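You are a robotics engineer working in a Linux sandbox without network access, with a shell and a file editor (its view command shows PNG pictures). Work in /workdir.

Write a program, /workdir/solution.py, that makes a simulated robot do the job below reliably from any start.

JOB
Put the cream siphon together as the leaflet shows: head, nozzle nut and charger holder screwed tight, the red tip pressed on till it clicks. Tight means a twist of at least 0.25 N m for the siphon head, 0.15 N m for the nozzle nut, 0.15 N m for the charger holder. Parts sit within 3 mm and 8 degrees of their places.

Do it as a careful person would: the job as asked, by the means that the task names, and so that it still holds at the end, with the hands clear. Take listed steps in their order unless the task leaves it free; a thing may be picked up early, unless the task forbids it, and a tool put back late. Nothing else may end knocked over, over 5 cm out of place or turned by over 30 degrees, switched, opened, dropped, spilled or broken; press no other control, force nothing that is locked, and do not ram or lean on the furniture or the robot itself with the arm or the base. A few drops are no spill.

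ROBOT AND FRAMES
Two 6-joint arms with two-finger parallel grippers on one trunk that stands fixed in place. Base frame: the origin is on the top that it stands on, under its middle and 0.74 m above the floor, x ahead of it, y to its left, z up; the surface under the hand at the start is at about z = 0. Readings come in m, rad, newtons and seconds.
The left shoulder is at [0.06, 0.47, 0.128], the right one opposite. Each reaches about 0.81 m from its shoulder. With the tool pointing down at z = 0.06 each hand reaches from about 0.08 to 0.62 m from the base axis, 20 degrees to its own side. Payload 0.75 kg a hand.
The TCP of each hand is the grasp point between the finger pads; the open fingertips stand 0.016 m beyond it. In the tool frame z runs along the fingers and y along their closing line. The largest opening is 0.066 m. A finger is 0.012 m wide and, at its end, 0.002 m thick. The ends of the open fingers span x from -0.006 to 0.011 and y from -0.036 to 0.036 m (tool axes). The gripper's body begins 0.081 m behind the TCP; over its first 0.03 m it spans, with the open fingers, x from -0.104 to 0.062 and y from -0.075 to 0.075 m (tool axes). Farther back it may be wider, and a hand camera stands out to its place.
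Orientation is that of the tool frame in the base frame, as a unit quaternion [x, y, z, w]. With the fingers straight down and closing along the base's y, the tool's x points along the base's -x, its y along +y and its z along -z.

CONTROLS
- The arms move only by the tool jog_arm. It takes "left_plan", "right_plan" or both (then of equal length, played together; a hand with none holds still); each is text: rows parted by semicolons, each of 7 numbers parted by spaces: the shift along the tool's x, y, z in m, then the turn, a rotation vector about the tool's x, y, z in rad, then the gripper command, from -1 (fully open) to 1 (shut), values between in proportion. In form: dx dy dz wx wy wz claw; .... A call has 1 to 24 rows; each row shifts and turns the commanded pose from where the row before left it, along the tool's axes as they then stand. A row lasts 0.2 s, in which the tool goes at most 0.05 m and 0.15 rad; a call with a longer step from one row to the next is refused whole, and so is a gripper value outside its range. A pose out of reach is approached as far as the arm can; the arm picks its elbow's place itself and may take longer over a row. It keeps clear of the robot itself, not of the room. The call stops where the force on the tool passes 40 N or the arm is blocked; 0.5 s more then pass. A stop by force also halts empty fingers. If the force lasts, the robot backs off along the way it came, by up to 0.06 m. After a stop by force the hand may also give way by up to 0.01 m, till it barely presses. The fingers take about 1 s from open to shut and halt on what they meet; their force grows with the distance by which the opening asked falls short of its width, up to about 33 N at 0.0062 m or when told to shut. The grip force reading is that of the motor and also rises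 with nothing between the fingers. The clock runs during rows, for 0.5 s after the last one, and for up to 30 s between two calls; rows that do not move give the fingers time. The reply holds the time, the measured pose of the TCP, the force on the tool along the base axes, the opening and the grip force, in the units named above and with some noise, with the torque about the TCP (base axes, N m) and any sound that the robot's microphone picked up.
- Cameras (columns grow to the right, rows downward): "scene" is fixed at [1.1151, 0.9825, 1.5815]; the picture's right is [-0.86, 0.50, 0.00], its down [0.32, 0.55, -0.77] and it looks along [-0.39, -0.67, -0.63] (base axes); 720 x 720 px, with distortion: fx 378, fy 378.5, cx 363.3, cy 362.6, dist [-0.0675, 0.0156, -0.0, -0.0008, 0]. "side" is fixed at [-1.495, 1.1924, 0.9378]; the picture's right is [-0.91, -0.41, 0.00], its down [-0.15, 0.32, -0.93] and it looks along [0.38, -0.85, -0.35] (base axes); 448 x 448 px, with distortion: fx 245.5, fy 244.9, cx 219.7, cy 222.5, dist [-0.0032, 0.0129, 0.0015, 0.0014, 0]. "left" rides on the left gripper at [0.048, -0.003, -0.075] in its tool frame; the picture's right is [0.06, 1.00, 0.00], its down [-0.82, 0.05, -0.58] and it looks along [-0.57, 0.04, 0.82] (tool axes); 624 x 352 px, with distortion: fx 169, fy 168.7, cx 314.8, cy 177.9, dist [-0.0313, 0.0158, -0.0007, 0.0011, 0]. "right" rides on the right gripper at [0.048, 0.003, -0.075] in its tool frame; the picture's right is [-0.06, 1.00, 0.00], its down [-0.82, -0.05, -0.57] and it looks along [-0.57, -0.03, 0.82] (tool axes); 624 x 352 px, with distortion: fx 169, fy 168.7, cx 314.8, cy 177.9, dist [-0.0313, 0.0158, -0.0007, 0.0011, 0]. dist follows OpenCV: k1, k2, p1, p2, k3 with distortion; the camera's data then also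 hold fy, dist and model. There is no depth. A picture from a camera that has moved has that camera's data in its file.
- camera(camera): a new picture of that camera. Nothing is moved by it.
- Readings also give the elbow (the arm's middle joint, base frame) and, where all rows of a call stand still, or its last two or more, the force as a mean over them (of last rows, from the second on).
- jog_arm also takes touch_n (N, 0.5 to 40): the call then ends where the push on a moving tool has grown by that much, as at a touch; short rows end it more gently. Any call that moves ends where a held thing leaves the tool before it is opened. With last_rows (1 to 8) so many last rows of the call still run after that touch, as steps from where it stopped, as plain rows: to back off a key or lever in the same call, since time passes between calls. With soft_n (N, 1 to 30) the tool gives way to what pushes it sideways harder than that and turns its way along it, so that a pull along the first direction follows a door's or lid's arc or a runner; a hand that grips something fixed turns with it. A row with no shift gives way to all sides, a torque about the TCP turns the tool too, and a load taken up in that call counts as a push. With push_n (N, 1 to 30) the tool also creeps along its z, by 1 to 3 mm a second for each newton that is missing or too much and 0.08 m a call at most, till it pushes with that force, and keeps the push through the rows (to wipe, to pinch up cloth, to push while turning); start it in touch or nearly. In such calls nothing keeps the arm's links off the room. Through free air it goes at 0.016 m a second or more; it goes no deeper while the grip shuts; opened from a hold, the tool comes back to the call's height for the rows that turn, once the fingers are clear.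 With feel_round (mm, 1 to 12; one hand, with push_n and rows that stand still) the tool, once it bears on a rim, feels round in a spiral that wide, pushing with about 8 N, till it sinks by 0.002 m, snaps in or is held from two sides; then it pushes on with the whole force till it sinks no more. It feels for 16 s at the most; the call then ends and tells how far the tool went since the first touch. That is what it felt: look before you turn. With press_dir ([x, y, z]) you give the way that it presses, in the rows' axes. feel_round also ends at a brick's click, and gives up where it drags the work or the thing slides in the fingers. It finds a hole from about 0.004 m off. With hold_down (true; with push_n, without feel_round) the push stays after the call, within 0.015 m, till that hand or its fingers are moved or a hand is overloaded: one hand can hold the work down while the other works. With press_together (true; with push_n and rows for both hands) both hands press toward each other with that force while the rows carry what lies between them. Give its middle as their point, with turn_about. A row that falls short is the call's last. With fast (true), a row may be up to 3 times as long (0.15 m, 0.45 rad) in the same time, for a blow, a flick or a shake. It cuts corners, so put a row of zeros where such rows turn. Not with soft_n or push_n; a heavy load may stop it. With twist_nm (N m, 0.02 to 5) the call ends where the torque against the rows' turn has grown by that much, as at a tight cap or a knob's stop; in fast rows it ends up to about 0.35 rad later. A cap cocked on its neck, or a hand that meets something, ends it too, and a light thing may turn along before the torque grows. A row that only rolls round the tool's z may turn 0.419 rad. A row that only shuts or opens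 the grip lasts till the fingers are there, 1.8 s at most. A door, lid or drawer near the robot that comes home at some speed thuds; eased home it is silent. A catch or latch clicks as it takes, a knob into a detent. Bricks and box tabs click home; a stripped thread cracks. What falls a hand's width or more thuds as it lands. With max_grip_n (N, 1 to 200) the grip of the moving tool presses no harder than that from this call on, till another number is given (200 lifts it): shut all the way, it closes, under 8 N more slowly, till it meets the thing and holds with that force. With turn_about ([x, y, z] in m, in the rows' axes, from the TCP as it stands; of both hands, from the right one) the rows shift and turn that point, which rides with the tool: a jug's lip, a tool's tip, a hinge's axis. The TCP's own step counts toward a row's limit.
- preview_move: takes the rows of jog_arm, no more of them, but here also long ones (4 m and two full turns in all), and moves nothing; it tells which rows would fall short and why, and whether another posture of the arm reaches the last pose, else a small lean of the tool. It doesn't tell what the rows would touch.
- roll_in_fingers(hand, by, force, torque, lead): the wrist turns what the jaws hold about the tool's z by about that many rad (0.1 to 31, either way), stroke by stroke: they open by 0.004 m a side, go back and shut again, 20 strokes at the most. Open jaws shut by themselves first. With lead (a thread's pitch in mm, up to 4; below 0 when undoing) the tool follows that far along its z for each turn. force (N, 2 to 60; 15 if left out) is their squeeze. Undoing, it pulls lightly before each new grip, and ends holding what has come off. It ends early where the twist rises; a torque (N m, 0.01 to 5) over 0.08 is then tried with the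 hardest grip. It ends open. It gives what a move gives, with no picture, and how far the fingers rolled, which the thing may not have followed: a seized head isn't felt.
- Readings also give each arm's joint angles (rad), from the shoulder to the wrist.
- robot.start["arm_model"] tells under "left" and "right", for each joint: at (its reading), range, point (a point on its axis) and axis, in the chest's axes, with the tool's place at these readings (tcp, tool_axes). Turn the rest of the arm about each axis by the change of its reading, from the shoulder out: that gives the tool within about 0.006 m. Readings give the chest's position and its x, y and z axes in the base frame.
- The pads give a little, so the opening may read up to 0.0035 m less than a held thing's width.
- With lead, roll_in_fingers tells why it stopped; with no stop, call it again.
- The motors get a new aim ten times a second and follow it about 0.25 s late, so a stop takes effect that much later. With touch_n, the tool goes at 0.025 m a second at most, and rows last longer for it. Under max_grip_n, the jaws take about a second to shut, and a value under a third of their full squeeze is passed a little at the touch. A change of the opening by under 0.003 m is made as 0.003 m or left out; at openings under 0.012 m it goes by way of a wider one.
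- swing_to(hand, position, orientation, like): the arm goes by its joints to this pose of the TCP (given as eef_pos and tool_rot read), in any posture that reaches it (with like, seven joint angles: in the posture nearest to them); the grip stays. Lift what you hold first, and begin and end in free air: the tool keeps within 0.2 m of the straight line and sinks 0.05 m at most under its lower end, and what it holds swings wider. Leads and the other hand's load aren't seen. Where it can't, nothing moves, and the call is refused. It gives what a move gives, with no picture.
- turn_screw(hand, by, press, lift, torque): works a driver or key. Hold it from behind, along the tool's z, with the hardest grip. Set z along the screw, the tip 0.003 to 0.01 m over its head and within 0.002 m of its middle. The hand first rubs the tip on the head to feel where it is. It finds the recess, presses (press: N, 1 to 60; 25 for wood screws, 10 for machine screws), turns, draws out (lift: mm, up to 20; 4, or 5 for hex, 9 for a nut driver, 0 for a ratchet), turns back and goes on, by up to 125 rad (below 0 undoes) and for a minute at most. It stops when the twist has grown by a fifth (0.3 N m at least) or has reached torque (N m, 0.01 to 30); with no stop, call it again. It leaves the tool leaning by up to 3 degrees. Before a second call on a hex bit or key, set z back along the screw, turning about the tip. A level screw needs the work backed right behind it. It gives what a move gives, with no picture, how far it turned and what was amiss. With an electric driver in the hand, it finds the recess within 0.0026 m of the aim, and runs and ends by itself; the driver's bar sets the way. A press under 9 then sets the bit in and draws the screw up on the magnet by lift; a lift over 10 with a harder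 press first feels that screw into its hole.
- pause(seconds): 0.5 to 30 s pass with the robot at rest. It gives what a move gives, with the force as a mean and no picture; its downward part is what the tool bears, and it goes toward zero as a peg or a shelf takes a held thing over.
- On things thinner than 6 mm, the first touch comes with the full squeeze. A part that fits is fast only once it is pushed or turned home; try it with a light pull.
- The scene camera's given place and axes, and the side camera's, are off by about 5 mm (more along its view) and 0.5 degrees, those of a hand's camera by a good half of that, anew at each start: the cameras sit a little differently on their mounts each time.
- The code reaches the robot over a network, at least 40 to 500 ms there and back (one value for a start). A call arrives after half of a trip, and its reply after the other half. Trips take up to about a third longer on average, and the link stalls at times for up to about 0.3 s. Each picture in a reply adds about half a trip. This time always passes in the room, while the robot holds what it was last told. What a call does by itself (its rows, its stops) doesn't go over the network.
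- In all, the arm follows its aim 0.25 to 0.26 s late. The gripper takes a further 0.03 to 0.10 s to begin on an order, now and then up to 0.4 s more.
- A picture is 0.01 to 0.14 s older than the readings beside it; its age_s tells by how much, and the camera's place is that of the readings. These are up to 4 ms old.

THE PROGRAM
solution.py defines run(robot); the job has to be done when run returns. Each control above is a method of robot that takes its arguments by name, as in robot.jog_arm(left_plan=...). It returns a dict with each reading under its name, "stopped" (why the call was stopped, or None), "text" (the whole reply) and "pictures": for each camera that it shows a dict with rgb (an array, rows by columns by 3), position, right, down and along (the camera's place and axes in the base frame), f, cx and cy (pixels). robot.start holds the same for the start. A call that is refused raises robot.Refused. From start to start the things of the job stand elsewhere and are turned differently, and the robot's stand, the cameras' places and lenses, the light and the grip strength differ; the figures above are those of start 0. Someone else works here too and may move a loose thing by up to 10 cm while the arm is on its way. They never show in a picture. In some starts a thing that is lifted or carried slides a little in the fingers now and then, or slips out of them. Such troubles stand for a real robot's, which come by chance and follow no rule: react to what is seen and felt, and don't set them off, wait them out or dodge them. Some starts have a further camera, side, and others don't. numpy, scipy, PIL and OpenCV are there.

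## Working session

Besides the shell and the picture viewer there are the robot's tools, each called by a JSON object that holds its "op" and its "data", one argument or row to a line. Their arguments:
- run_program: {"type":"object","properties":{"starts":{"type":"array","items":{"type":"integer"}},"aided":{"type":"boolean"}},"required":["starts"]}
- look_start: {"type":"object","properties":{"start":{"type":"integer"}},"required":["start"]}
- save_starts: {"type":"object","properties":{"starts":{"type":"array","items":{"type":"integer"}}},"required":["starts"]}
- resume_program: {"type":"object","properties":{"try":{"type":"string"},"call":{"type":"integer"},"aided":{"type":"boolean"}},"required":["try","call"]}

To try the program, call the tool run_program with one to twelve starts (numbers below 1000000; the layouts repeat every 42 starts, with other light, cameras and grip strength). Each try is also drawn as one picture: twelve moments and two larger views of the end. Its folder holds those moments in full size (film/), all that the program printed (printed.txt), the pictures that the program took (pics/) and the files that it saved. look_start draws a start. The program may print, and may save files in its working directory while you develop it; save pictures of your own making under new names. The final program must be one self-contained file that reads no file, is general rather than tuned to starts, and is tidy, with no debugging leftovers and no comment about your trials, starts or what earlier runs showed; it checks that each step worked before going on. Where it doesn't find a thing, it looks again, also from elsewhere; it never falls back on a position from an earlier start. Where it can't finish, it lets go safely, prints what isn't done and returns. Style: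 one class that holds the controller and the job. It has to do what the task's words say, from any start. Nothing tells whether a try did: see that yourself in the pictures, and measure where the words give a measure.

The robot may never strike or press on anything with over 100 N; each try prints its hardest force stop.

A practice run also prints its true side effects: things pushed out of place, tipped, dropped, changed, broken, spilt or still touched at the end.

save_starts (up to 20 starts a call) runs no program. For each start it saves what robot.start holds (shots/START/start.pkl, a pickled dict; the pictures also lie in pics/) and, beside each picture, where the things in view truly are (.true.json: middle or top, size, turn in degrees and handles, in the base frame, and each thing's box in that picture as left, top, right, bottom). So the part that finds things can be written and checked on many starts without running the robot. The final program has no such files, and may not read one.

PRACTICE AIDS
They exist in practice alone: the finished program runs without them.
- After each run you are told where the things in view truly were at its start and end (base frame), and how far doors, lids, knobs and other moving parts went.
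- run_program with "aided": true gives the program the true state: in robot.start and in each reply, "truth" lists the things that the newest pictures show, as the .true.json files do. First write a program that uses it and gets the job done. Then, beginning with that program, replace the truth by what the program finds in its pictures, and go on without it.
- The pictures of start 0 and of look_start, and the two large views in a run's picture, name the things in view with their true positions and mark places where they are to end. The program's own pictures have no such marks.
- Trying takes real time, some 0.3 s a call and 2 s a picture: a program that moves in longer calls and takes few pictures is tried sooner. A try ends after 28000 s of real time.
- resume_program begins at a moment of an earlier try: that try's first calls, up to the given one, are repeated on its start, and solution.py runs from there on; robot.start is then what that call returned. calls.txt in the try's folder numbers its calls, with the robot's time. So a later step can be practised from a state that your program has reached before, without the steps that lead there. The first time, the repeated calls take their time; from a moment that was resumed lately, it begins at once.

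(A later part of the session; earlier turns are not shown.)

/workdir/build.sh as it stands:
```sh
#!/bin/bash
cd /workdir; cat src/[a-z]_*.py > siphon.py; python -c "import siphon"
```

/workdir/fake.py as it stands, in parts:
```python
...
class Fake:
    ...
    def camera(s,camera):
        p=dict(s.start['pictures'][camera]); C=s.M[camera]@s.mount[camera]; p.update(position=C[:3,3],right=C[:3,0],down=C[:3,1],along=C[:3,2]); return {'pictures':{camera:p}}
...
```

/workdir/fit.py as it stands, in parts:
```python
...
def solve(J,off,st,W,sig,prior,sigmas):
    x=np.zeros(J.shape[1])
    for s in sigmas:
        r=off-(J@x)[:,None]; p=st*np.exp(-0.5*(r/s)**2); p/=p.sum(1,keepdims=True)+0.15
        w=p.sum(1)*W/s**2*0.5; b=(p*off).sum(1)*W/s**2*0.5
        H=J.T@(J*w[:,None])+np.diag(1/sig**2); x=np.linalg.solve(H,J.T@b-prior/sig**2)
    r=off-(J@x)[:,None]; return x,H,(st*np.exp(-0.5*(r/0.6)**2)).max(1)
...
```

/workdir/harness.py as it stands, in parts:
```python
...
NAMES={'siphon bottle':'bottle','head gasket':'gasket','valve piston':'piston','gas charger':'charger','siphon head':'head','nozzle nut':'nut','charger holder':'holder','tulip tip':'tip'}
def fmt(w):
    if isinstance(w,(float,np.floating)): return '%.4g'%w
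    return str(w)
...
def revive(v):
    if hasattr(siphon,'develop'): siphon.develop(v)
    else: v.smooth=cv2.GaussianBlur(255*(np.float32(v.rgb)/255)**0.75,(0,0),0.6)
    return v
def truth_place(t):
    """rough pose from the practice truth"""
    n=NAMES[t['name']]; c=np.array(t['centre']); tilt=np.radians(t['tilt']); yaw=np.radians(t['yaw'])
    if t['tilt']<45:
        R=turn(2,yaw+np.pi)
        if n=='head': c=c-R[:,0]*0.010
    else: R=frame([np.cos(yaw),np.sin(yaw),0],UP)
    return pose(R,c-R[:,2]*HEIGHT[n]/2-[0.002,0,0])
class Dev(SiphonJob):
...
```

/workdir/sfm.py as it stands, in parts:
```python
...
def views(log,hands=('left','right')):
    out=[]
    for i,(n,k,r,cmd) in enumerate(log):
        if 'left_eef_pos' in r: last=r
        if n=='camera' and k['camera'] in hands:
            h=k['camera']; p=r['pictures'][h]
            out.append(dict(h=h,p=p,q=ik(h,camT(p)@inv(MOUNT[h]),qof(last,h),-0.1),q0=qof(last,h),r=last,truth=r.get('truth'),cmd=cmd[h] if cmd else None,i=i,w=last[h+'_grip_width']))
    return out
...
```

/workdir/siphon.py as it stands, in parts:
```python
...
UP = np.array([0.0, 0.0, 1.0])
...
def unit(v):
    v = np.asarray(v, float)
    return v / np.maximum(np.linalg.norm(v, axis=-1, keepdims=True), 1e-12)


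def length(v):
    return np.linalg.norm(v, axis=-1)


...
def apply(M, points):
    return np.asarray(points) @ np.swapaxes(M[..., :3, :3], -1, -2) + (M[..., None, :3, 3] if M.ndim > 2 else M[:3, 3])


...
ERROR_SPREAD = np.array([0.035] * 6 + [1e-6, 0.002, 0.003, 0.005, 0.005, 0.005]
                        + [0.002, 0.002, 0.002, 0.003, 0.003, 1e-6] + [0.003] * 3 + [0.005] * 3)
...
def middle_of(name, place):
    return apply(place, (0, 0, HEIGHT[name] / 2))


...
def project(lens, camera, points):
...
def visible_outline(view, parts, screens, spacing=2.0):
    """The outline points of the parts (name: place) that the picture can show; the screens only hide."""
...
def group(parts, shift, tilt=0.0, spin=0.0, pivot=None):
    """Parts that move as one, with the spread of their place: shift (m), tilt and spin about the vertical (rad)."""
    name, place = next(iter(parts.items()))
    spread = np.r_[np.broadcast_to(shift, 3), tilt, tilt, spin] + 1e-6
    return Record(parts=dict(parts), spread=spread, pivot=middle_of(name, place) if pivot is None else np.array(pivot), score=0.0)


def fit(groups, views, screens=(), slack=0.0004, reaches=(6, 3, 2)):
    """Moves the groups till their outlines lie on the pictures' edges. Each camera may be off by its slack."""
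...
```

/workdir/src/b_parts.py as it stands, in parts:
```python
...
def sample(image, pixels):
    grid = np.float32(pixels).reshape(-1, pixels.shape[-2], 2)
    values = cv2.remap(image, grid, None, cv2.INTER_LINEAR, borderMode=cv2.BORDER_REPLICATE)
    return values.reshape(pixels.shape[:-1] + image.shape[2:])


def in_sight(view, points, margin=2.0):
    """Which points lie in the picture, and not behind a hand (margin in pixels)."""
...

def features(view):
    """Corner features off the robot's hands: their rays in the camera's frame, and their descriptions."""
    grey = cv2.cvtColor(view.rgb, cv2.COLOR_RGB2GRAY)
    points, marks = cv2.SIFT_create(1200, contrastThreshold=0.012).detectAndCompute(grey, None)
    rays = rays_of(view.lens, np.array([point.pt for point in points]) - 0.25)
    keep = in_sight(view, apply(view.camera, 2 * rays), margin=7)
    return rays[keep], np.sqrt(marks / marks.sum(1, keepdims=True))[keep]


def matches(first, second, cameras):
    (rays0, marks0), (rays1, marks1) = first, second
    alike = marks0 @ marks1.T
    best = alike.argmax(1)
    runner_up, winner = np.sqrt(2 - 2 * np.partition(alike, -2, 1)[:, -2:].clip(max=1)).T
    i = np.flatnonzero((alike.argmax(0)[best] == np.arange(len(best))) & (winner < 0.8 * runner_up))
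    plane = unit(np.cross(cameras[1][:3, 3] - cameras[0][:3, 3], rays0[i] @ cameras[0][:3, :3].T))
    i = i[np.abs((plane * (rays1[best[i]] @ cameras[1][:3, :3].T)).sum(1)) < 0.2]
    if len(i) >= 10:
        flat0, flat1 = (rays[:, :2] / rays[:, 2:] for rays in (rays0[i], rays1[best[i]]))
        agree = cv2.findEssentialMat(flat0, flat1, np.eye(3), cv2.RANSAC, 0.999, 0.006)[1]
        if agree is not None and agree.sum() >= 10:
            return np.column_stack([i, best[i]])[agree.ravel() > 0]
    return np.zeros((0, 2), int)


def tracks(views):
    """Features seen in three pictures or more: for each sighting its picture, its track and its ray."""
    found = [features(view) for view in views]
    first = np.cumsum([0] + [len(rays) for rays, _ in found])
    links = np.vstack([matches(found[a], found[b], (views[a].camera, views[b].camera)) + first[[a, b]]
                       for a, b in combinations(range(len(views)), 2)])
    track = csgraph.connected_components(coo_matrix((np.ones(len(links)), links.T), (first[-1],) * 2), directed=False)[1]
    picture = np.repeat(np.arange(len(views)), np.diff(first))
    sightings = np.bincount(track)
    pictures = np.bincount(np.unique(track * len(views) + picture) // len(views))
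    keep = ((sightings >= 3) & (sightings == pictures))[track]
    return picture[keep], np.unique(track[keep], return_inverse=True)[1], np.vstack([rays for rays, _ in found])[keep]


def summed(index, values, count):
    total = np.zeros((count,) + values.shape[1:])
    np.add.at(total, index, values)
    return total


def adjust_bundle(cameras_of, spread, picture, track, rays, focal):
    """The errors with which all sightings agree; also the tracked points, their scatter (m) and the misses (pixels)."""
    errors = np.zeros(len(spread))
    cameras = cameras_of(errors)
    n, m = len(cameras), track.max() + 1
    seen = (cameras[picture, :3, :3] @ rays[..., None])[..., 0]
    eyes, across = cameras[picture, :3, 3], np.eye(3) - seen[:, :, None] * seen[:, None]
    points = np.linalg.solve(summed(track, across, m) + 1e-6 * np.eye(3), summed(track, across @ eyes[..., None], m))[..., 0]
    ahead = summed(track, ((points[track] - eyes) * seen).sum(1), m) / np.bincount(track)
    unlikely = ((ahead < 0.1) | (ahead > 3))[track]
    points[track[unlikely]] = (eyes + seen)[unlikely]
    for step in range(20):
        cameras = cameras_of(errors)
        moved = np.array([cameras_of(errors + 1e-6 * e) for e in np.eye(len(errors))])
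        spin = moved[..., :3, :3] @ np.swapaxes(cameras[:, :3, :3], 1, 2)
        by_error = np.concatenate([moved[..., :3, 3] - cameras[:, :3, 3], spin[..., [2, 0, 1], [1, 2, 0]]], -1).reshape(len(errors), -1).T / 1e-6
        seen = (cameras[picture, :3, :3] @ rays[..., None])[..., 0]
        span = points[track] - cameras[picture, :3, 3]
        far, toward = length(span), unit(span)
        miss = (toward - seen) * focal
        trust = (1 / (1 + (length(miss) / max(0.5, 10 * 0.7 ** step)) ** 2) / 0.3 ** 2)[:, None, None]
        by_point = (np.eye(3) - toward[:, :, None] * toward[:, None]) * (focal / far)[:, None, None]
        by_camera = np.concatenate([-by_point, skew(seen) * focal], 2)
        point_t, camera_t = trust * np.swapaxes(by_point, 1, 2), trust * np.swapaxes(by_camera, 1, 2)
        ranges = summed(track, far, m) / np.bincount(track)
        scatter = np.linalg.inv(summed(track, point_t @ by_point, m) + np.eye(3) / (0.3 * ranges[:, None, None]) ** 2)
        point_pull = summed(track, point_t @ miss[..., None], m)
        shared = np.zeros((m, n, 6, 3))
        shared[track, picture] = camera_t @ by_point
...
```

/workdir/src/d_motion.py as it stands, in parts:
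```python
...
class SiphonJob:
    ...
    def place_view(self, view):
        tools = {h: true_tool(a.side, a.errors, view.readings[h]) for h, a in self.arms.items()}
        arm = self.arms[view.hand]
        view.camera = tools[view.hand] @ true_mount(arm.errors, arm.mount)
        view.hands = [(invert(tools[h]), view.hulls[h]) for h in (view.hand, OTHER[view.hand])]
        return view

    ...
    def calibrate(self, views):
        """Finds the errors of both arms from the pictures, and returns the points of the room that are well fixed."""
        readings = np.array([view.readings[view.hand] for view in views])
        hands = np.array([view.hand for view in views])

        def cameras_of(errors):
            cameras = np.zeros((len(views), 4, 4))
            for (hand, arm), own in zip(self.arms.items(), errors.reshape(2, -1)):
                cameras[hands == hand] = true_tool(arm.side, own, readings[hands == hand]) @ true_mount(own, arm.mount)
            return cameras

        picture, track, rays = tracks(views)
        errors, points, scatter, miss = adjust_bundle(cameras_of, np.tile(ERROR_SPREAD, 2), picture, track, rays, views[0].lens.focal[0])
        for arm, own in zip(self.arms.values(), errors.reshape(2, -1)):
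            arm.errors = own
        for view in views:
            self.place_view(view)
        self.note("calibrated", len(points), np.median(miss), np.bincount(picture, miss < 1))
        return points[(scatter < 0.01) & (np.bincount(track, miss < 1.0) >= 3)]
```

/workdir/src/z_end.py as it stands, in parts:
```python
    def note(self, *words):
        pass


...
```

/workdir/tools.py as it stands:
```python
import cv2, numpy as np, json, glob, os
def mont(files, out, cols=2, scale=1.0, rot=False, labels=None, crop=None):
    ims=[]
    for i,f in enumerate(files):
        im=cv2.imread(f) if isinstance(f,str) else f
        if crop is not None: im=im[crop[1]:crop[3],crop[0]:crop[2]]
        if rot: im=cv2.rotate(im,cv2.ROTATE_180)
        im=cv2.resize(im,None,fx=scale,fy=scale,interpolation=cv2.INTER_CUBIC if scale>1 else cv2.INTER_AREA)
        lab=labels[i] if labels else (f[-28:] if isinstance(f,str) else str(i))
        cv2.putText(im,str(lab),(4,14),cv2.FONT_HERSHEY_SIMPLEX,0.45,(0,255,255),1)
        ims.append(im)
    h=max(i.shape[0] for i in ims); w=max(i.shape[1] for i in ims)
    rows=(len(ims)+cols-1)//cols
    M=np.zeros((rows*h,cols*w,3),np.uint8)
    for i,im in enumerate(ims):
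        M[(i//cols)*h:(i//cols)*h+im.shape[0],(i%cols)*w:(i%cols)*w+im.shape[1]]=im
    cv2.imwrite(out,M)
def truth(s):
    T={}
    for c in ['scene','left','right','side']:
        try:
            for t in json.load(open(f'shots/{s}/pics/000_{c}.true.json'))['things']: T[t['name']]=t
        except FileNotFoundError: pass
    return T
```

View /workdir/v/a.png

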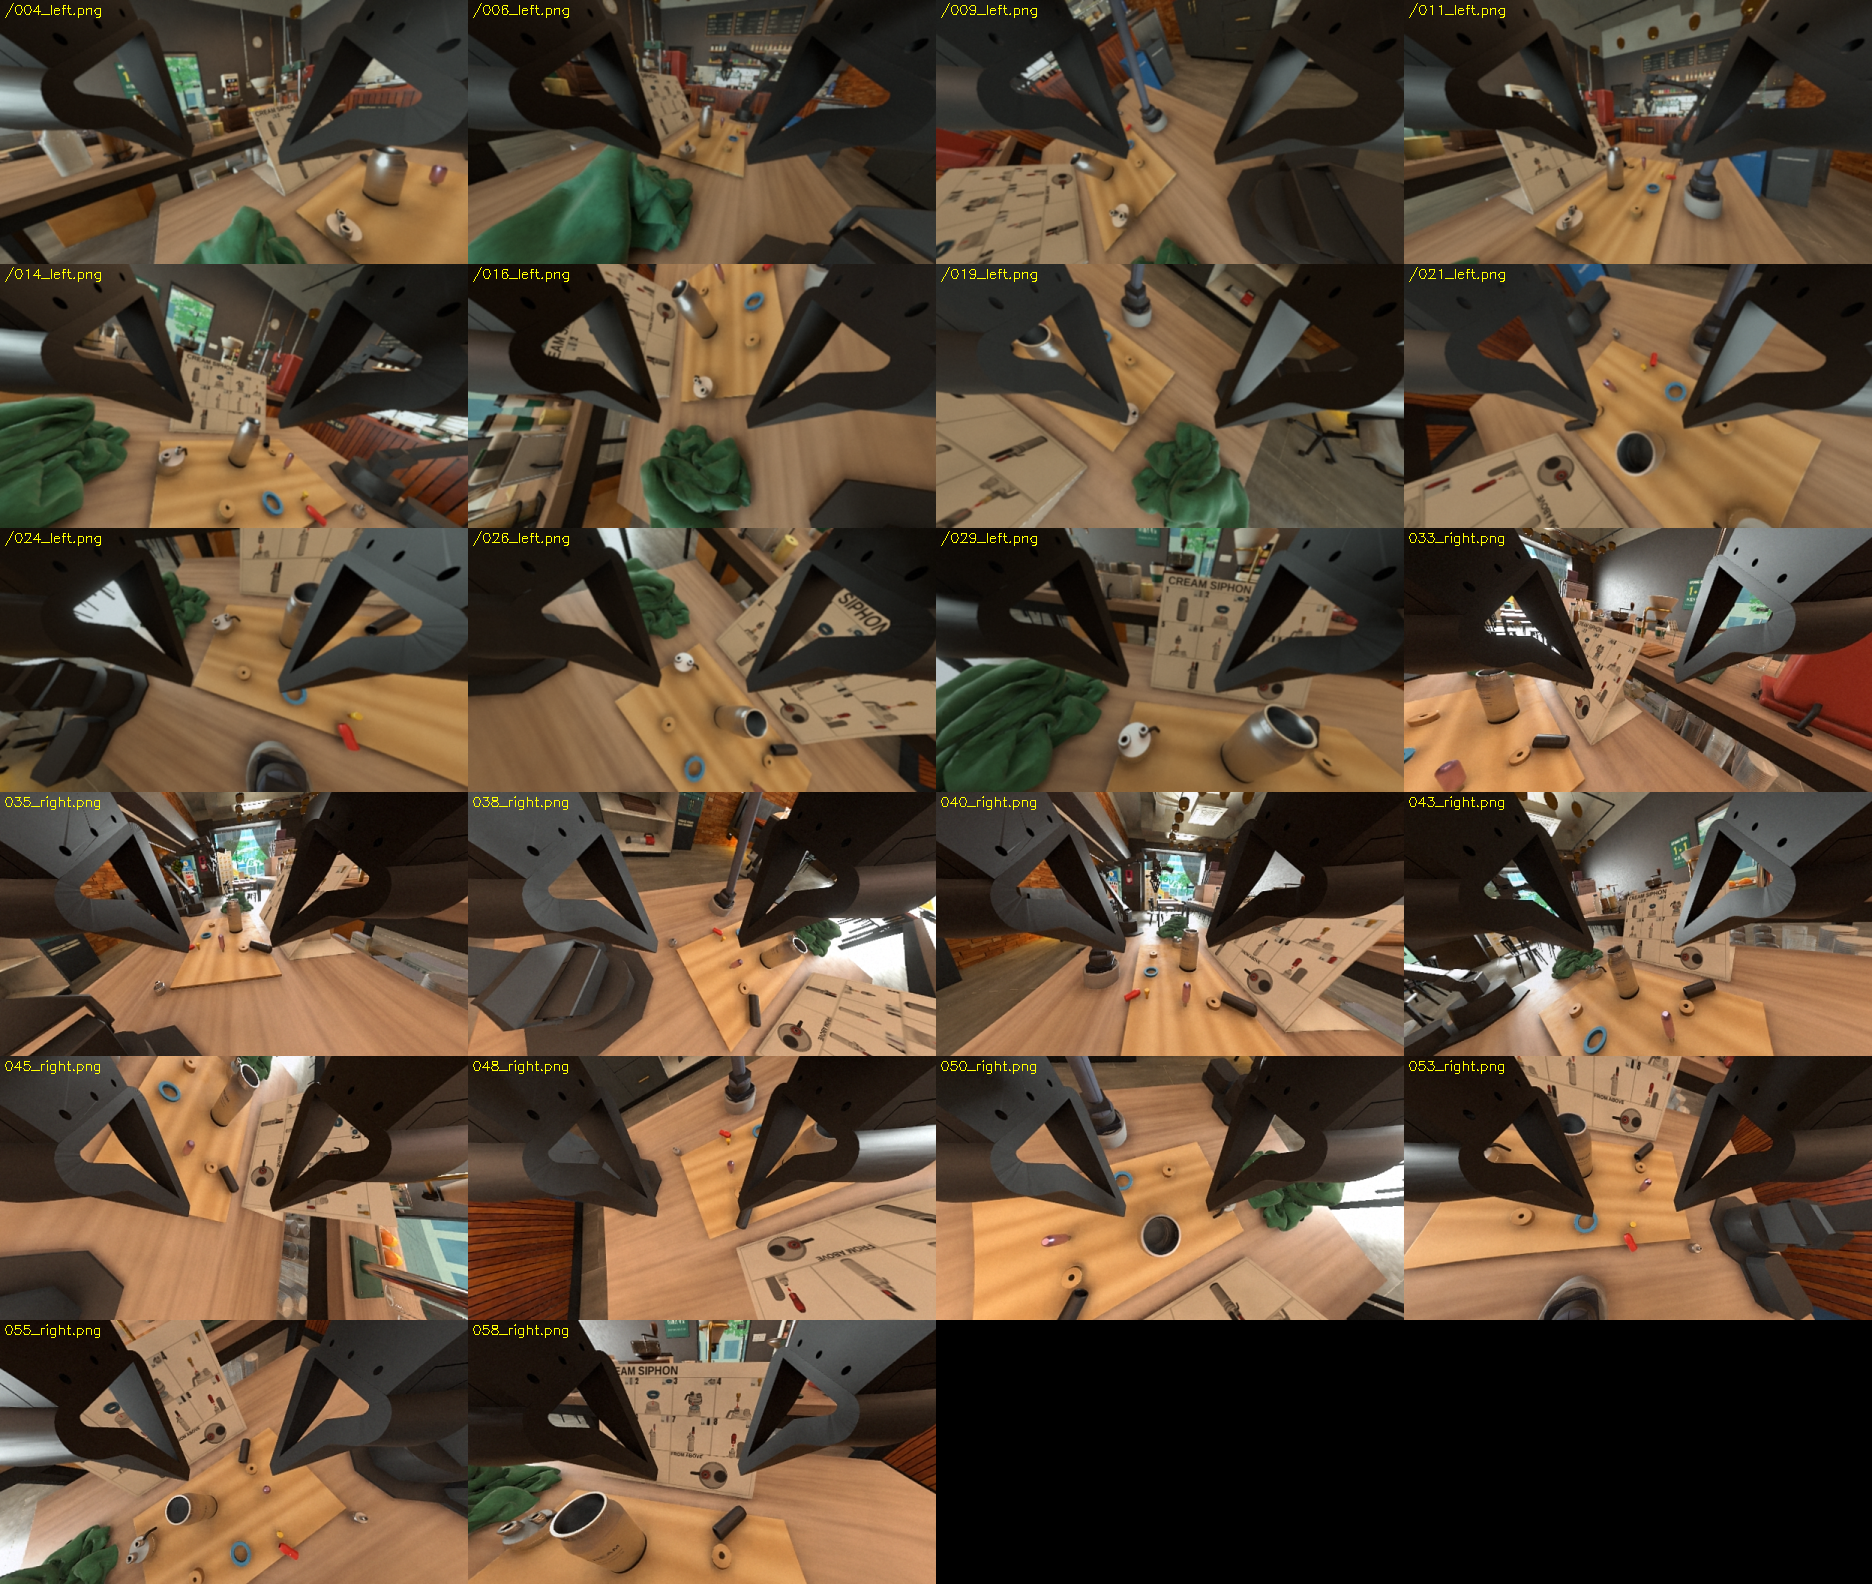

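```bash
cd /workdir; cat > show.py <<'EOF'
from harness import *
import glob
from tools import mont
def loadjob(run,cp):
    j=Dev.__new__(Dev); j.__dict__.update(pickle.load(open(f'{run}/cp_{cp}.pkl','rb'))); j.note=lambda *w:print(*[fmt(x) for x in w]); return j
def views_of(run,j=None,tag=None):
    V=[pickle.load(open(f,'rb')) for f in sorted(glob.glob(run+'/views/*.pkl'))]
    V=[revive(v) for v in V if tag is None or v.tag==tag]
    if j: [j.place_view(v) for v in V]
    return V
def draw(v,parts,screens={},size=300,pad=1.6,centre=None,half=None,text=''):
    cols=visible_outline(v,parts,screens,1.5); uv=project(v.lens,v.camera,cols[0])
    if centre is not None:
        c=project(v.lens,v.camera,np.array(centre)); h=half/length(centre-v.camera[:3,3])*169
    elif len(uv)<3: return np.zeros((size,size,3),np.uint8)
    else: c=(uv.min(0)+uv.max(0))/2; h=max(np.ptp(uv,axis=0).max()*pad/2,15)
    k=size/2/h; at=centre if centre is not None else cols[0].mean(0)
    up=project(v.lens,v.camera,at+UP*0.001)-project(v.lens,v.camera,at); a=np.arctan2(up[0],-up[1]); R=np.array([[np.cos(a),np.sin(a)],[-np.sin(a),np.cos(a)]])*k
    im=cv2.warpAffine(v.rgb[...,::-1].copy(),np.c_[R,size/2-R@c],(size,size),flags=cv2.INTER_CUBIC); im=np.clip(255*(im/255.)**0.75,0,255).astype(np.uint8)
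    for u,f in zip(uv,cols[4]): cv2.circle(im,tuple(np.round((size/2+R@(u-c))*8).astype(int)),5,(0,255,0) if f else (255,255,0),-1,cv2.LINE_AA,3)
    cv2.putText(im,text,(3,size-5),0,0.4,(255,255,255),1)
    return im
EOF
cat > t8.py <<'EOF'
from show import *
import sys
np.set_printoptions(precision=1)
ims=[]
for run in sys.argv[1:]:
    j=loadjob(run,'survey'); V=views_of(run,j); print(run)
    for tn,n in NAMES.items():
        U=[v for v in V if v.tag==n]
        if not U or tn not in U[-1].truth: continue
        P=truth_place(U[-1].truth[tn]); lying=abs(P[2,2])<0.5
        g,=fit([group({n:P},0.004,0.05,0.2 if lying or n=='head' else 0)],U,slack=0.0004); Q=g.parts[n]; s=''
        for v in U:
            g1,=fit([group({n:Q},0.002)],[v],slack=0,reaches=(3,2)); d=g1.parts[n][:3,3]-Q[:3,3]; u=unit(Q[:3,3]-v.camera[:3,3]); s+=' %.1f(%.2f)'%(length(d-u*(d@u))*1000,g1.score)
        print('%8s %s score %.2f'%(n,U[0].hand[0],g.score),(middle_of(n,Q)-middle_of(n,P))*1000,'tilt %.1f'%np.degrees(np.arccos(Q[2,2])),s)
        if run==sys.argv[-1]: ims+=[draw(v,g.parts) for v in U]
mont(ims,'v/a.png',cols=6,labels=['']*99)
EOF
python t8.py runs/007_start{0,1,3,2}
```

```text
runs/007_start0
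  bottle l score 0.77 [ 0.  -0.6  1.2] tilt 0.4  1.1(0.80) 0.8(0.78) 1.0(0.71)
  gasket l score 0.70 [-0.3  1.3  0.8] tilt 0.8  0.5(0.69) 1.4(0.76) 0.8(0.67)
  piston l score 0.73 [-0.6 -1.   2.2] tilt 0.3  0.7(0.72) 0.9(0.66) 1.1(0.77)
 charger r score 0.80 [-0.2 -0.6  1.1] tilt 0.2  0.6(0.86) 0.4(0.67) 0.3(0.84)
    head l score 0.58 [-0.2 -1.1 -7.2] tilt 0.3  0.5(0.60) 0.7(0.52) 0.3(0.61)
     nut r score 0.58 [-0.7 -1.6  0.3] tilt 88.4  0.9(0.62) 0.8(0.65) 0.5(0.48)
  holder r score 0.09 [ 0.3 -1.   2. ] tilt 87.6  0.5(0.08) 0.3(0.08) 1.8(0.12)
     tip r score 0.18 [-0.8 -0.2 -0.1] tilt 89.0  1.1(0.15) 0.3(0.20) 2.0(0.22)
runs/007_start1
  bottle l score 0.62 [5.3 1.8 2.1] tilt 1.0  0.9(0.67) 2.6(0.70) 0.9(0.70)
  gasket l score 0.26 [-1.   0.2  1.1] tilt 3.0  0.4(0.25) 0.5(0.25) 0.5(0.30)
  piston l score 0.44 [ 0.4  1.5 -1.5] tilt 1.9  0.7(0.75) 0.9(0.24) 0.4(0.20)
 charger r score 0.53 [ 4.3 -0.   4. ] tilt 0.8  1.6(0.73) 1.8(0.74) 1.0(0.84)
    head l score 0.27 [ 0.2  0.8 -0.8] tilt 2.7  0.6(0.27) 0.1(0.25) 0.6(0.29)
     nut r score 0.26 [-1.  -1.2  0.1] tilt 85.5  0.4(0.19) 0.1(0.23) 0.5(0.29)
  holder r score 0.09 [-1.5 -0.9 -2.4] tilt 88.5  1.1(0.06) 1.3(0.09) 0.6(0.12)
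     tip l score 0.23 [-0.6 -0.5  0.3] tilt 86.5  0.6(0.19) 0.2(0.31) 0.6(0.17)
runs/007_start3
  bottle r score 0.78 [ 3.   2.  -0.3] tilt 0.1  0.4(0.78) 0.3(0.75) 0.4(0.77)
  gasket l score 0.70 [1.6 0.6 0.3] tilt 0.5  1.1(0.66) 0.9(0.73) 0.9(0.72)
  piston r score 0.73 [ 2.9 -0.  -1.5] tilt 0.2  0.4(0.73) 0.8(0.71) 1.0(0.68)
 charger r score 0.82 [ 2.1  1.  -0.1] tilt 0.3  0.2(0.77) 0.3(0.80) 0.3(0.82)
    head l score 0.29 [0.1 0.8 0.5] tilt 1.5  0.9(0.26) 0.2(0.38) 0.6(0.25)
     nut r score 0.26 [-0.8 -1.2  1.1] tilt 91.6  0.8(0.33) 0.7(0.29) 0.3(0.21)
  holder r score 0.11 [ 0.1 -0.7  3. ] tilt 90.6  0.5(0.11) 0.1(0.11) 1.1(0.12)
     tip r score 0.18 [ 0.   0.2 -1.3] tilt 89.1  0.6(0.18) 0.1(0.22) 0.7(0.14)
runs/007_start2
  bottle r score 0.35 [ 5.1 -2.3 -1.7] tilt 3.2  1.4(0.52) 2.0(0.37) 2.1(0.31)
  gasket r score 0.32 [-0.5  0.7  0.5] tilt 2.8  0.8(0.35) 0.3(0.16) 1.9(0.23)
  piston r score 0.18 [ 0.5 -1.3 -0.8] tilt 2.4  0.5(0.24) 0.4(0.18) 0.4(0.13)
 charger r score 0.24 [ 0.2 -2.9 -0.8] tilt 4.2  0.5(0.19) 0.6(0.22) 0.4(0.28)
    head l score 0.17 [-1.1 -2.  -1.4] tilt 3.9  1.3(0.19) 0.8(0.21) 1.0(0.13)
     nut r score 0.28 [-1.   0.6  2.4] tilt 1.9  0.5(0.27) 1.1(0.21) 1.5(0.45)
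  holder r score 0.15 [ 1.5 -0.9  1.4] tilt 88.8  1.0(0.13) 0.5(0.12) 0.3(0.20)
     tip r score 0.32 [ 2.7 -1.2 -1.5] tilt 92.1  1.0(0.35) 1.4(0.29) 0.5(0.35)
```

View /workdir/v/a.png

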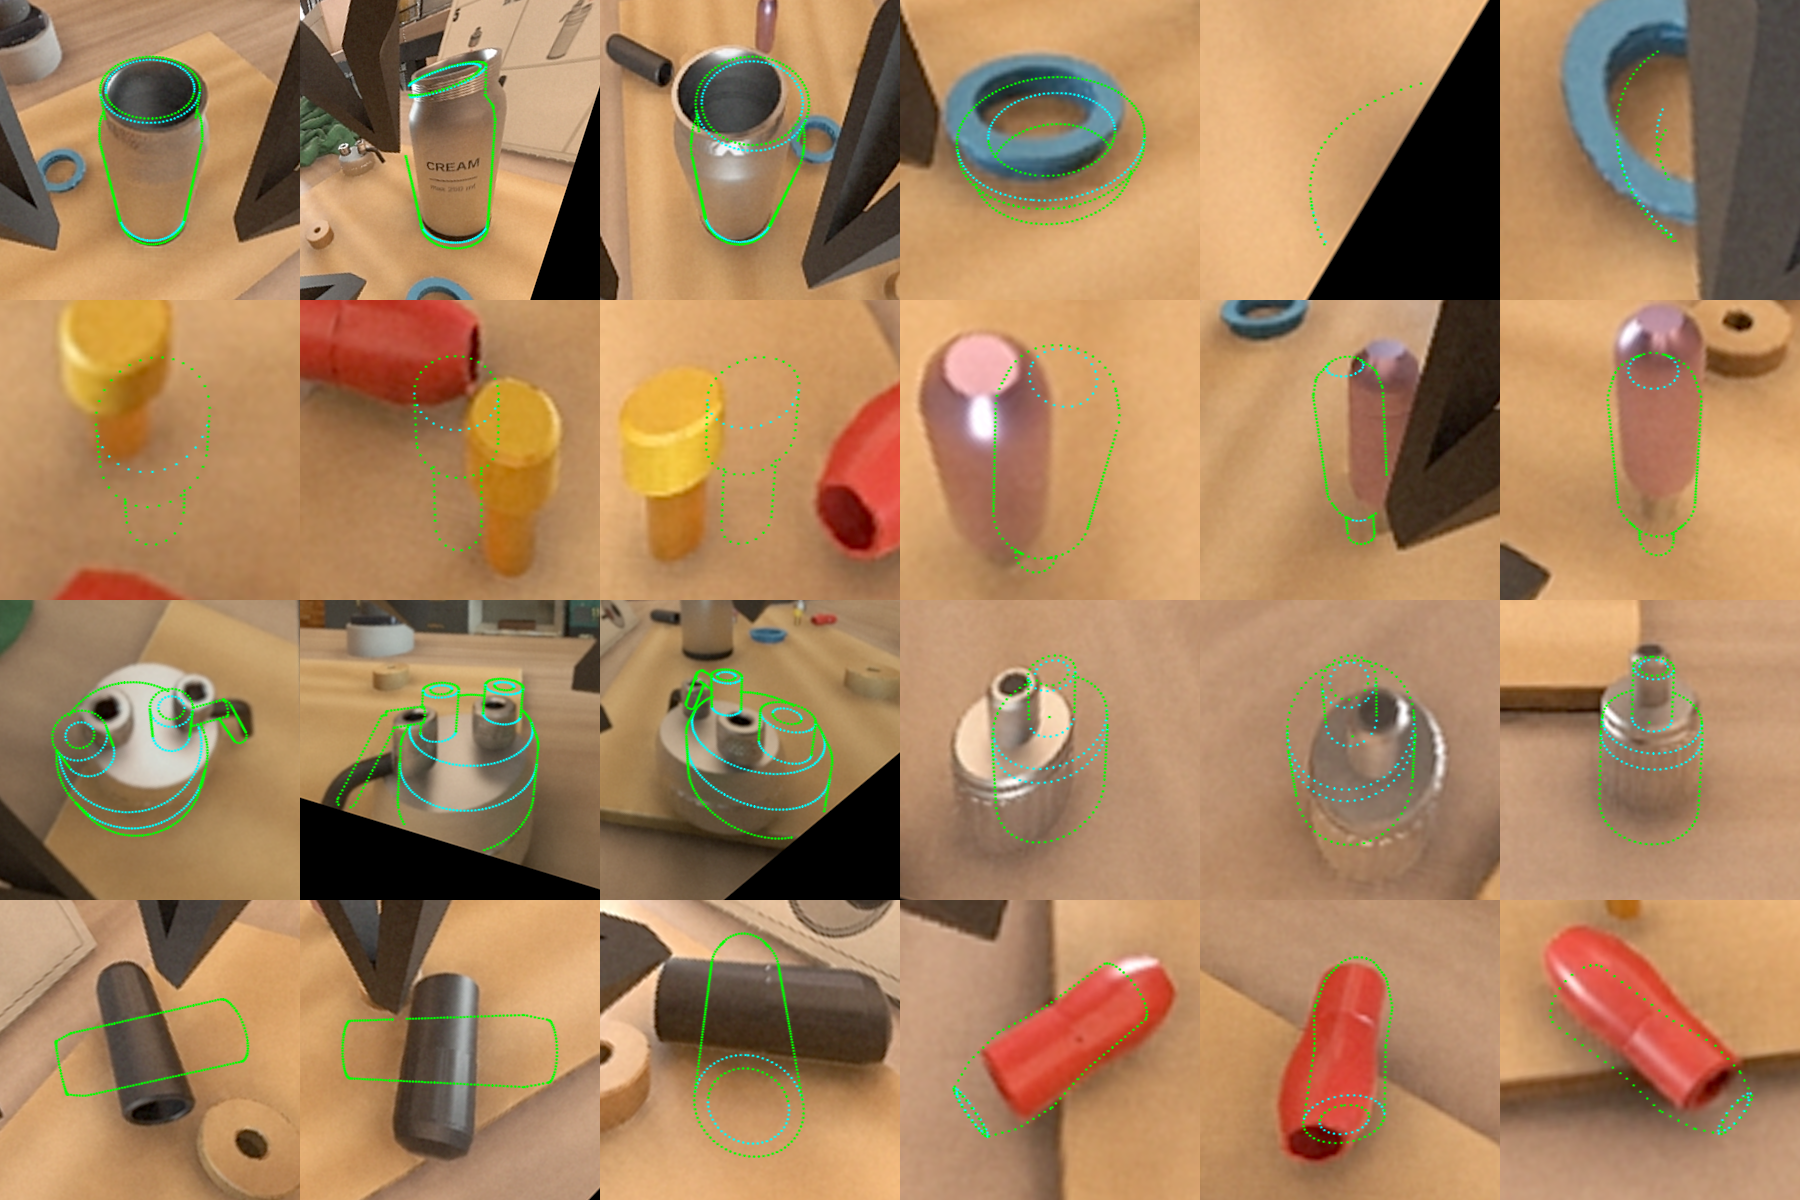

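```bash
cd /workdir; python - <<'EOF'
s=open('src/b_parts.py').read()
a=s.index('def features(view):'); b=s.index('def summed(')
s=s[:a]+'''def features(view):
    """Features off the robot's hands: their rays in the camera's frame, and their descriptions.

    They are sought in a stereographic redrawing of the picture, in which shapes stay the same all over the wide view."""
    scale, half = 2.6 * view.lens.focal[0], np.array([285, 200])

    def rays_at(spots):
        flat = (spots - half) / scale
        square = (flat ** 2).sum(-1, keepdims=True)
        return np.concatenate([2 * flat, 1 - square], -1) / (1 + square)

    grid = np.dstack(np.meshgrid(np.arange(2 * half[0]), np.arange(2 * half[1])))
    drawn = sample(view.smooth.mean(2), project(view.lens, np.eye(4), rays_at(grid)))
    points, marks = cv2.SIFT_create(contrastThreshold=0.01, enable_precise_upscale=True).detectAndCompute(np.uint8(drawn), None)
    spots, sizes = np.array([point.pt for point in points]), np.array([point.size for point in points])
    rays = rays_at(spots)
    pixels = project(view.lens, np.eye(4), rays)
    keep = in_sight(view, apply(view.camera, 2 * rays), margin=6) & (sizes < 14) & (np.minimum(pixels, view.lens.size - pixels).min(1) > 6)
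    return Record(rays=rays[keep], marks=np.sqrt(marks / marks.sum(1, keepdims=True))[keep], sizes=sizes[keep],
                  spots=np.unique(spots[keep], axis=0, return_index=True, return_inverse=True)[1:])


def matches(first, second, cameras, gate):
    """Pairs of features that look alike and whose rays meet within the gate (rad), with how unlike they are."""
    rays0, rays1 = first.rays @ cameras[0][:3, :3].T, second.rays @ cameras[1][:3, :3].T
    base = unit(cameras[1][:3, 3] - cameras[0][:3, 3])
    fits = np.abs(np.float32(unit(np.cross(base, rays0))) @ np.float32(rays1.T)) < gate
    fits &= np.arccos(rays1 @ base) > np.arccos(rays0 @ base)[:, None] - gate
    alike = (first.marks @ second.marks.T) * fits
    best = alike.argmax(1)
    runner_up, winner = np.sqrt(2 - 2 * np.partition(alike, -2, 1)[:, -2:].clip(max=1)).T
    i = np.flatnonzero((alike.argmax(0)[best] == np.arange(len(best))) & (winner < 0.8 * runner_up) & (winner < 0.42))
    if gate > 0.05 and len(i) >= 10:
        flat0, flat1 = (rays[:, :2] / rays[:, 2:] for rays in (first.rays[i], second.rays[best[i]]))
        agree = cv2.findEssentialMat(flat0, flat1, np.eye(3), cv2.RANSAC, 0.99, 0.006, 300)[1]
        i = i[:0] if agree is None else i[agree.ravel() > 0]
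    i = i if len(i) >= (10 if gate > 0.05 else 5) else i[:0]
    return [(unlike, *pair) for unlike, *pair in zip(winner[i], *(f.spots[0][f.spots[1].ravel()][k] for f, k in ((first, i), (second, best[i]))))]


def tracks(found, cameras, gate):
    """Features followed through several pictures: for each sighting its picture, its track and its ray."""
    links = sorted((unlike, (a, i), (b, j)) for a, b in combinations(range(len(found)), 2)
                   for unlike, i, j in matches(found[a], found[b], (cameras[a], cameras[b]), gate))
    track_of = {}
    for _, *ends in links:
        one, two = (track_of.setdefault(end, {end[0]: end[1]}) for end in ends)
        if not one.keys() & two.keys():
            both = {**one, **two}
            eyes = cameras[list(both), :3, 3]
            rays = np.array([cameras[a, :3, :3] @ found[a].rays[i] for a, i in both.items()])
            if len(both) == 2 or gate > 0.05 or length(unit(meeting_point(eyes, rays) - eyes) - rays).max() < gate:
                track_of.update(dict.fromkeys(both.items(), both))
    chosen = {id(track): track for track in track_of.values() if len(track) >= 3}.values()
    sightings = np.array([(a, number, *found[a].rays[i]) for number, track in enumerate(chosen) for a, i in track.items()])
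    return sightings[:, 0].astype(int), sightings[:, 1].astype(int), sightings[:, 2:]


def meeting_point(eyes, rays):
    across = np.eye(3) - rays[:, :, None] * rays[:, None]
    return np.linalg.solve(across.sum(0) + 1e-7 * np.eye(3), (across @ eyes[..., None]).sum(0)[:, 0] + 1e-6 * rays[0])


'''+s[b:]
s=s.replace('''def adjust_bundle(cameras_of, spread, picture, track, rays, focal):''','''def adjust_bundle(cameras_of, errors, spread, picture, track, rays, focal, widths):''')
s=s.replace('''    errors = np.zeros(len(spread))
    cameras = cameras_of(errors)
''','''    cameras = cameras_of(errors)
''')
s=s.replace("for step in range(20):","for width in widths:").replace("max(0.5, 10 * 0.7 ** step)","width")
s=s.replace("(ahead < 0.1) | (ahead > 3)","(ahead < 0.05) | (ahead > 6)").replace("(eyes + seen)[unlikely]","(eyes + 2 * seen)[unlikely]")
open('src/b_parts.py','w').write(s)
s=open('src/d_motion.py').read()
a=s.index("        picture, track, rays = tracks(views)"); b=s.index("        for arm, own in zip(self.arms.values()")
s=s[:a]+'''        found, spread = [features(view) for view in views], np.tile(ERROR_SPREAD, 2)
        errors = np.zeros(len(spread))
        for gate, widest, steps in ((0.16, 10, 14), (0.016, 2, 8), (0.011, 1, 6)):
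            picture, track, rays = tracks(found, cameras_of(errors), gate)
            errors, points, scatter, miss = adjust_bundle(cameras_of, errors, spread, picture, track, rays, views[0].lens.focal[0],
                                                          np.geomspace(widest, 0.3, steps).clip(0.5))
            self.note("calibrated", len(points), np.median(miss), np.bincount(picture, miss < 1))
'''+s[b:].replace('''        self.note("calibrated", len(points), np.median(miss), np.bincount(picture, miss < 1))
        return''','        return')
open('src/d_motion.py','w').write(s)
EOF
./build.sh; cat > t9.py <<'EOF'
from show import *
import sys
np.set_printoptions(precision=1)
for run in sys.argv[1:]:
    j=loadjob(run,'survey'); V=views_of(run); print(run)
    for U in ([v for v in V if v.tag=='survey'],V):
        for a in j.arms.values(): a.errors=a.errors*0
        [j.place_view(v) for v in U]; t=time.time()
        j.calibrate(U); print('time',time.time()-t)
        for h,a in j.arms.items(): print(h,a.errors*1000)
EOF
python t9.py runs/007_start{2,1}
```

```text
runs/007_start2
calibrated 353 0.2698 [  6.  15.  83.  31.  46.  40.  24.  50.  42.  83.  52.  68.  17.  68. 100.  78.  66.  58.  14.  92. 122. 114.]
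calibrated 480 0.2865 [ 21.  23. 109.  33.  71.  59.  43.  60.  58. 110.  69.  80.  39.  86. 124.  98.  82.  72.  38. 112. 150. 139.]
calibrated 460 0.2669 [ 17.  23. 108.  38.  69.  55.  39.  61.  57. 103.  66.  76.  36.  91. 119.  97.  83.  77.  40. 107. 153. 140.]
time 16.517831563949585
left [ 11.3 -11.3  -2.7  10.9 -50.8   7.4  -0.   -0.1  -2.2   3.1  -2.    6.5  -0.1   0.2  -0.9   0.9   2.1  -0.   -3.5   2.8   2.1  -2.   -7.9  -0.2]
right [-16.6  -6.1  -3.5  -0.7   2.7 -10.2  -0.    0.1   0.8  -1.2  -1.   -2.1   0.1  -0.2   0.9   1.   -2.1  -0.   -1.1  -1.   -3.4  -0.5   2.1  -0.2]
calibrated 591 0.2799 [  6.  17.  87.  32.  47.  42.  31.  62.  45.  91.  59.  73.  37.  89. 132. 100.  70.  75.  23. 117. 149. 143.  46.  32.  44.  32.   0.  98.   0.  24.  69.  34.  18.  40.  16.  25.   0.  64.  33.
   0.  16.  33.  25.   0.  12.  48.]
calibrated 858 0.2936 [ 25.  26. 111.  34.  72.  62.  57.  79.  69. 115.  78.  92.  66. 128. 165. 132.  87.  98.  59. 136. 172. 173.  65.  47.  54.  44.   2. 130.  18.  44.  92.  44.  36.  55.  30.  43.   7.  76.  58.
   4.  45.  62.  39.   1.  13.  58.]
calibrated 804 0.2729 [ 20.  26. 113.  38.  70.  56.  48.  76.  63. 112.  75.  88.  66. 131. 157. 127.  95. 107.  54. 134. 176. 162.  61.  45.  56.  41.   2. 122.  15.  40.  95.  40.  34.  53.  27.  42.   5.  71.  55.
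   4.  44.  59.  40.   2.  13.  58.]
time 39.27517318725586
left [ 11.6 -10.9  -2.1  10.8 -50.3   7.6  -0.   -0.   -2.8   4.   -0.6   8.1  -0.1   0.3  -0.8   1.9   2.9  -0.   -3.5   3.    2.1  -1.5  -7.4  -0.2]
right [-16.7  -6.3  -1.   -0.5   3.3 -10.5  -0.    0.1  -0.1   0.1   0.1   4.8   0.1  -0.3   0.8  -0.3  -2.8  -0.   -0.8  -1.2  -2.9  -0.7   1.2  -0.2]
runs/007_start1
calibrated 388 0.2833 [ 76.  14.  64.  95.  64.  61.  23.  29.  80. 119. 125.  58.  21.  73.  49.  86.  42.  12.  48.  39.  63.  96.]
calibrated 503 0.2783 [102.  28.  81. 123.  80.  91.  37.  51.  93. 143. 168.  79.  32.  86.  61. 115.  55.  21.  52.  51.  84. 116.]
calibrated 485 0.263 [107.  27.  81. 123.  84.  90.  35.  53.  85. 133. 166.  82.  34.  85.  62. 121.  55.  18.  55.  50.  86. 118.]
time 12.225961923599243
left [ 20.1  -6.6  -7.6 -53.4 -12.2  -1.1   0.   -0.2   0.5  -1.2  -4.1   1.2  -0.1   0.2  -0.8   2.6   0.4  -0.    4.8  -1.2  -0.3  -0.2   2.5   0. ]
right [ -6.7  -2.6 -11.7  12.4   4.3  10.2   0.   -0.1   0.9  -3.3  -4.   -3.9   0.1  -0.2   0.8  -0.8  -0.4  -0.   -1.7  -2.5   1.7   2.    2.    0.2]
calibrated 783 0.2566 [ 93.  72.  73. 149.  69.  68.  28.  36.  87. 129. 150.  65.  48.  82.  84. 124.  40.  15.  51.  47.  66. 113.   0.  36.  63.   1.  30.  33.   0.  47.  45.  79. 101.  44.  30.  29.  65.  39.  76.
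  46.  40.  34.  98.  79.  36.  45.]
calibrated 1061 0.2696 [124. 108. 103. 192.  92. 103.  52.  66. 113. 162. 195.  85.  72. 103. 102. 156.  57.  21.  61.  56.  89. 131.   0.  49.  75.  20.  40.  40.   3.  61.  60. 107. 133.  58.  43.  44.  86.  50.  90.
  60.  60.  50. 115. 103.  53.  70.]
calibrated 1017 0.2521 [127. 108.  97. 193.  96. 108.  49.  62. 107. 157. 195.  84.  71. 101. 105. 162.  57.  19.  61.  55.  89. 135.   3.  49.  73.  19.  39.  39.   2.  60.  51.  93. 128.  59.  40.  46.  89.  49.  88.
  59.  55.  51. 115. 102.  51.  69.]
time 40.05509901046753
left [ 19.5  -9.1  -3.2 -53.7 -12.9  -0.5   0.    0.   -0.1  -1.8  -2.3  -2.9  -0.1  -0.1  -1.1   3.    1.   -0.    4.6  -1.6   0.1  -0.6   2.5   0. ]
right [-6.8 -1.9 -6.4 12.5  4.2  9.7  0.  -0.  -0.7  0.5  0.3  0.3  0.1  0.1  1.1 -0.7 -1.  -0.  -1.5 -2.8  2.6  1.4  1.3  0.2]
```

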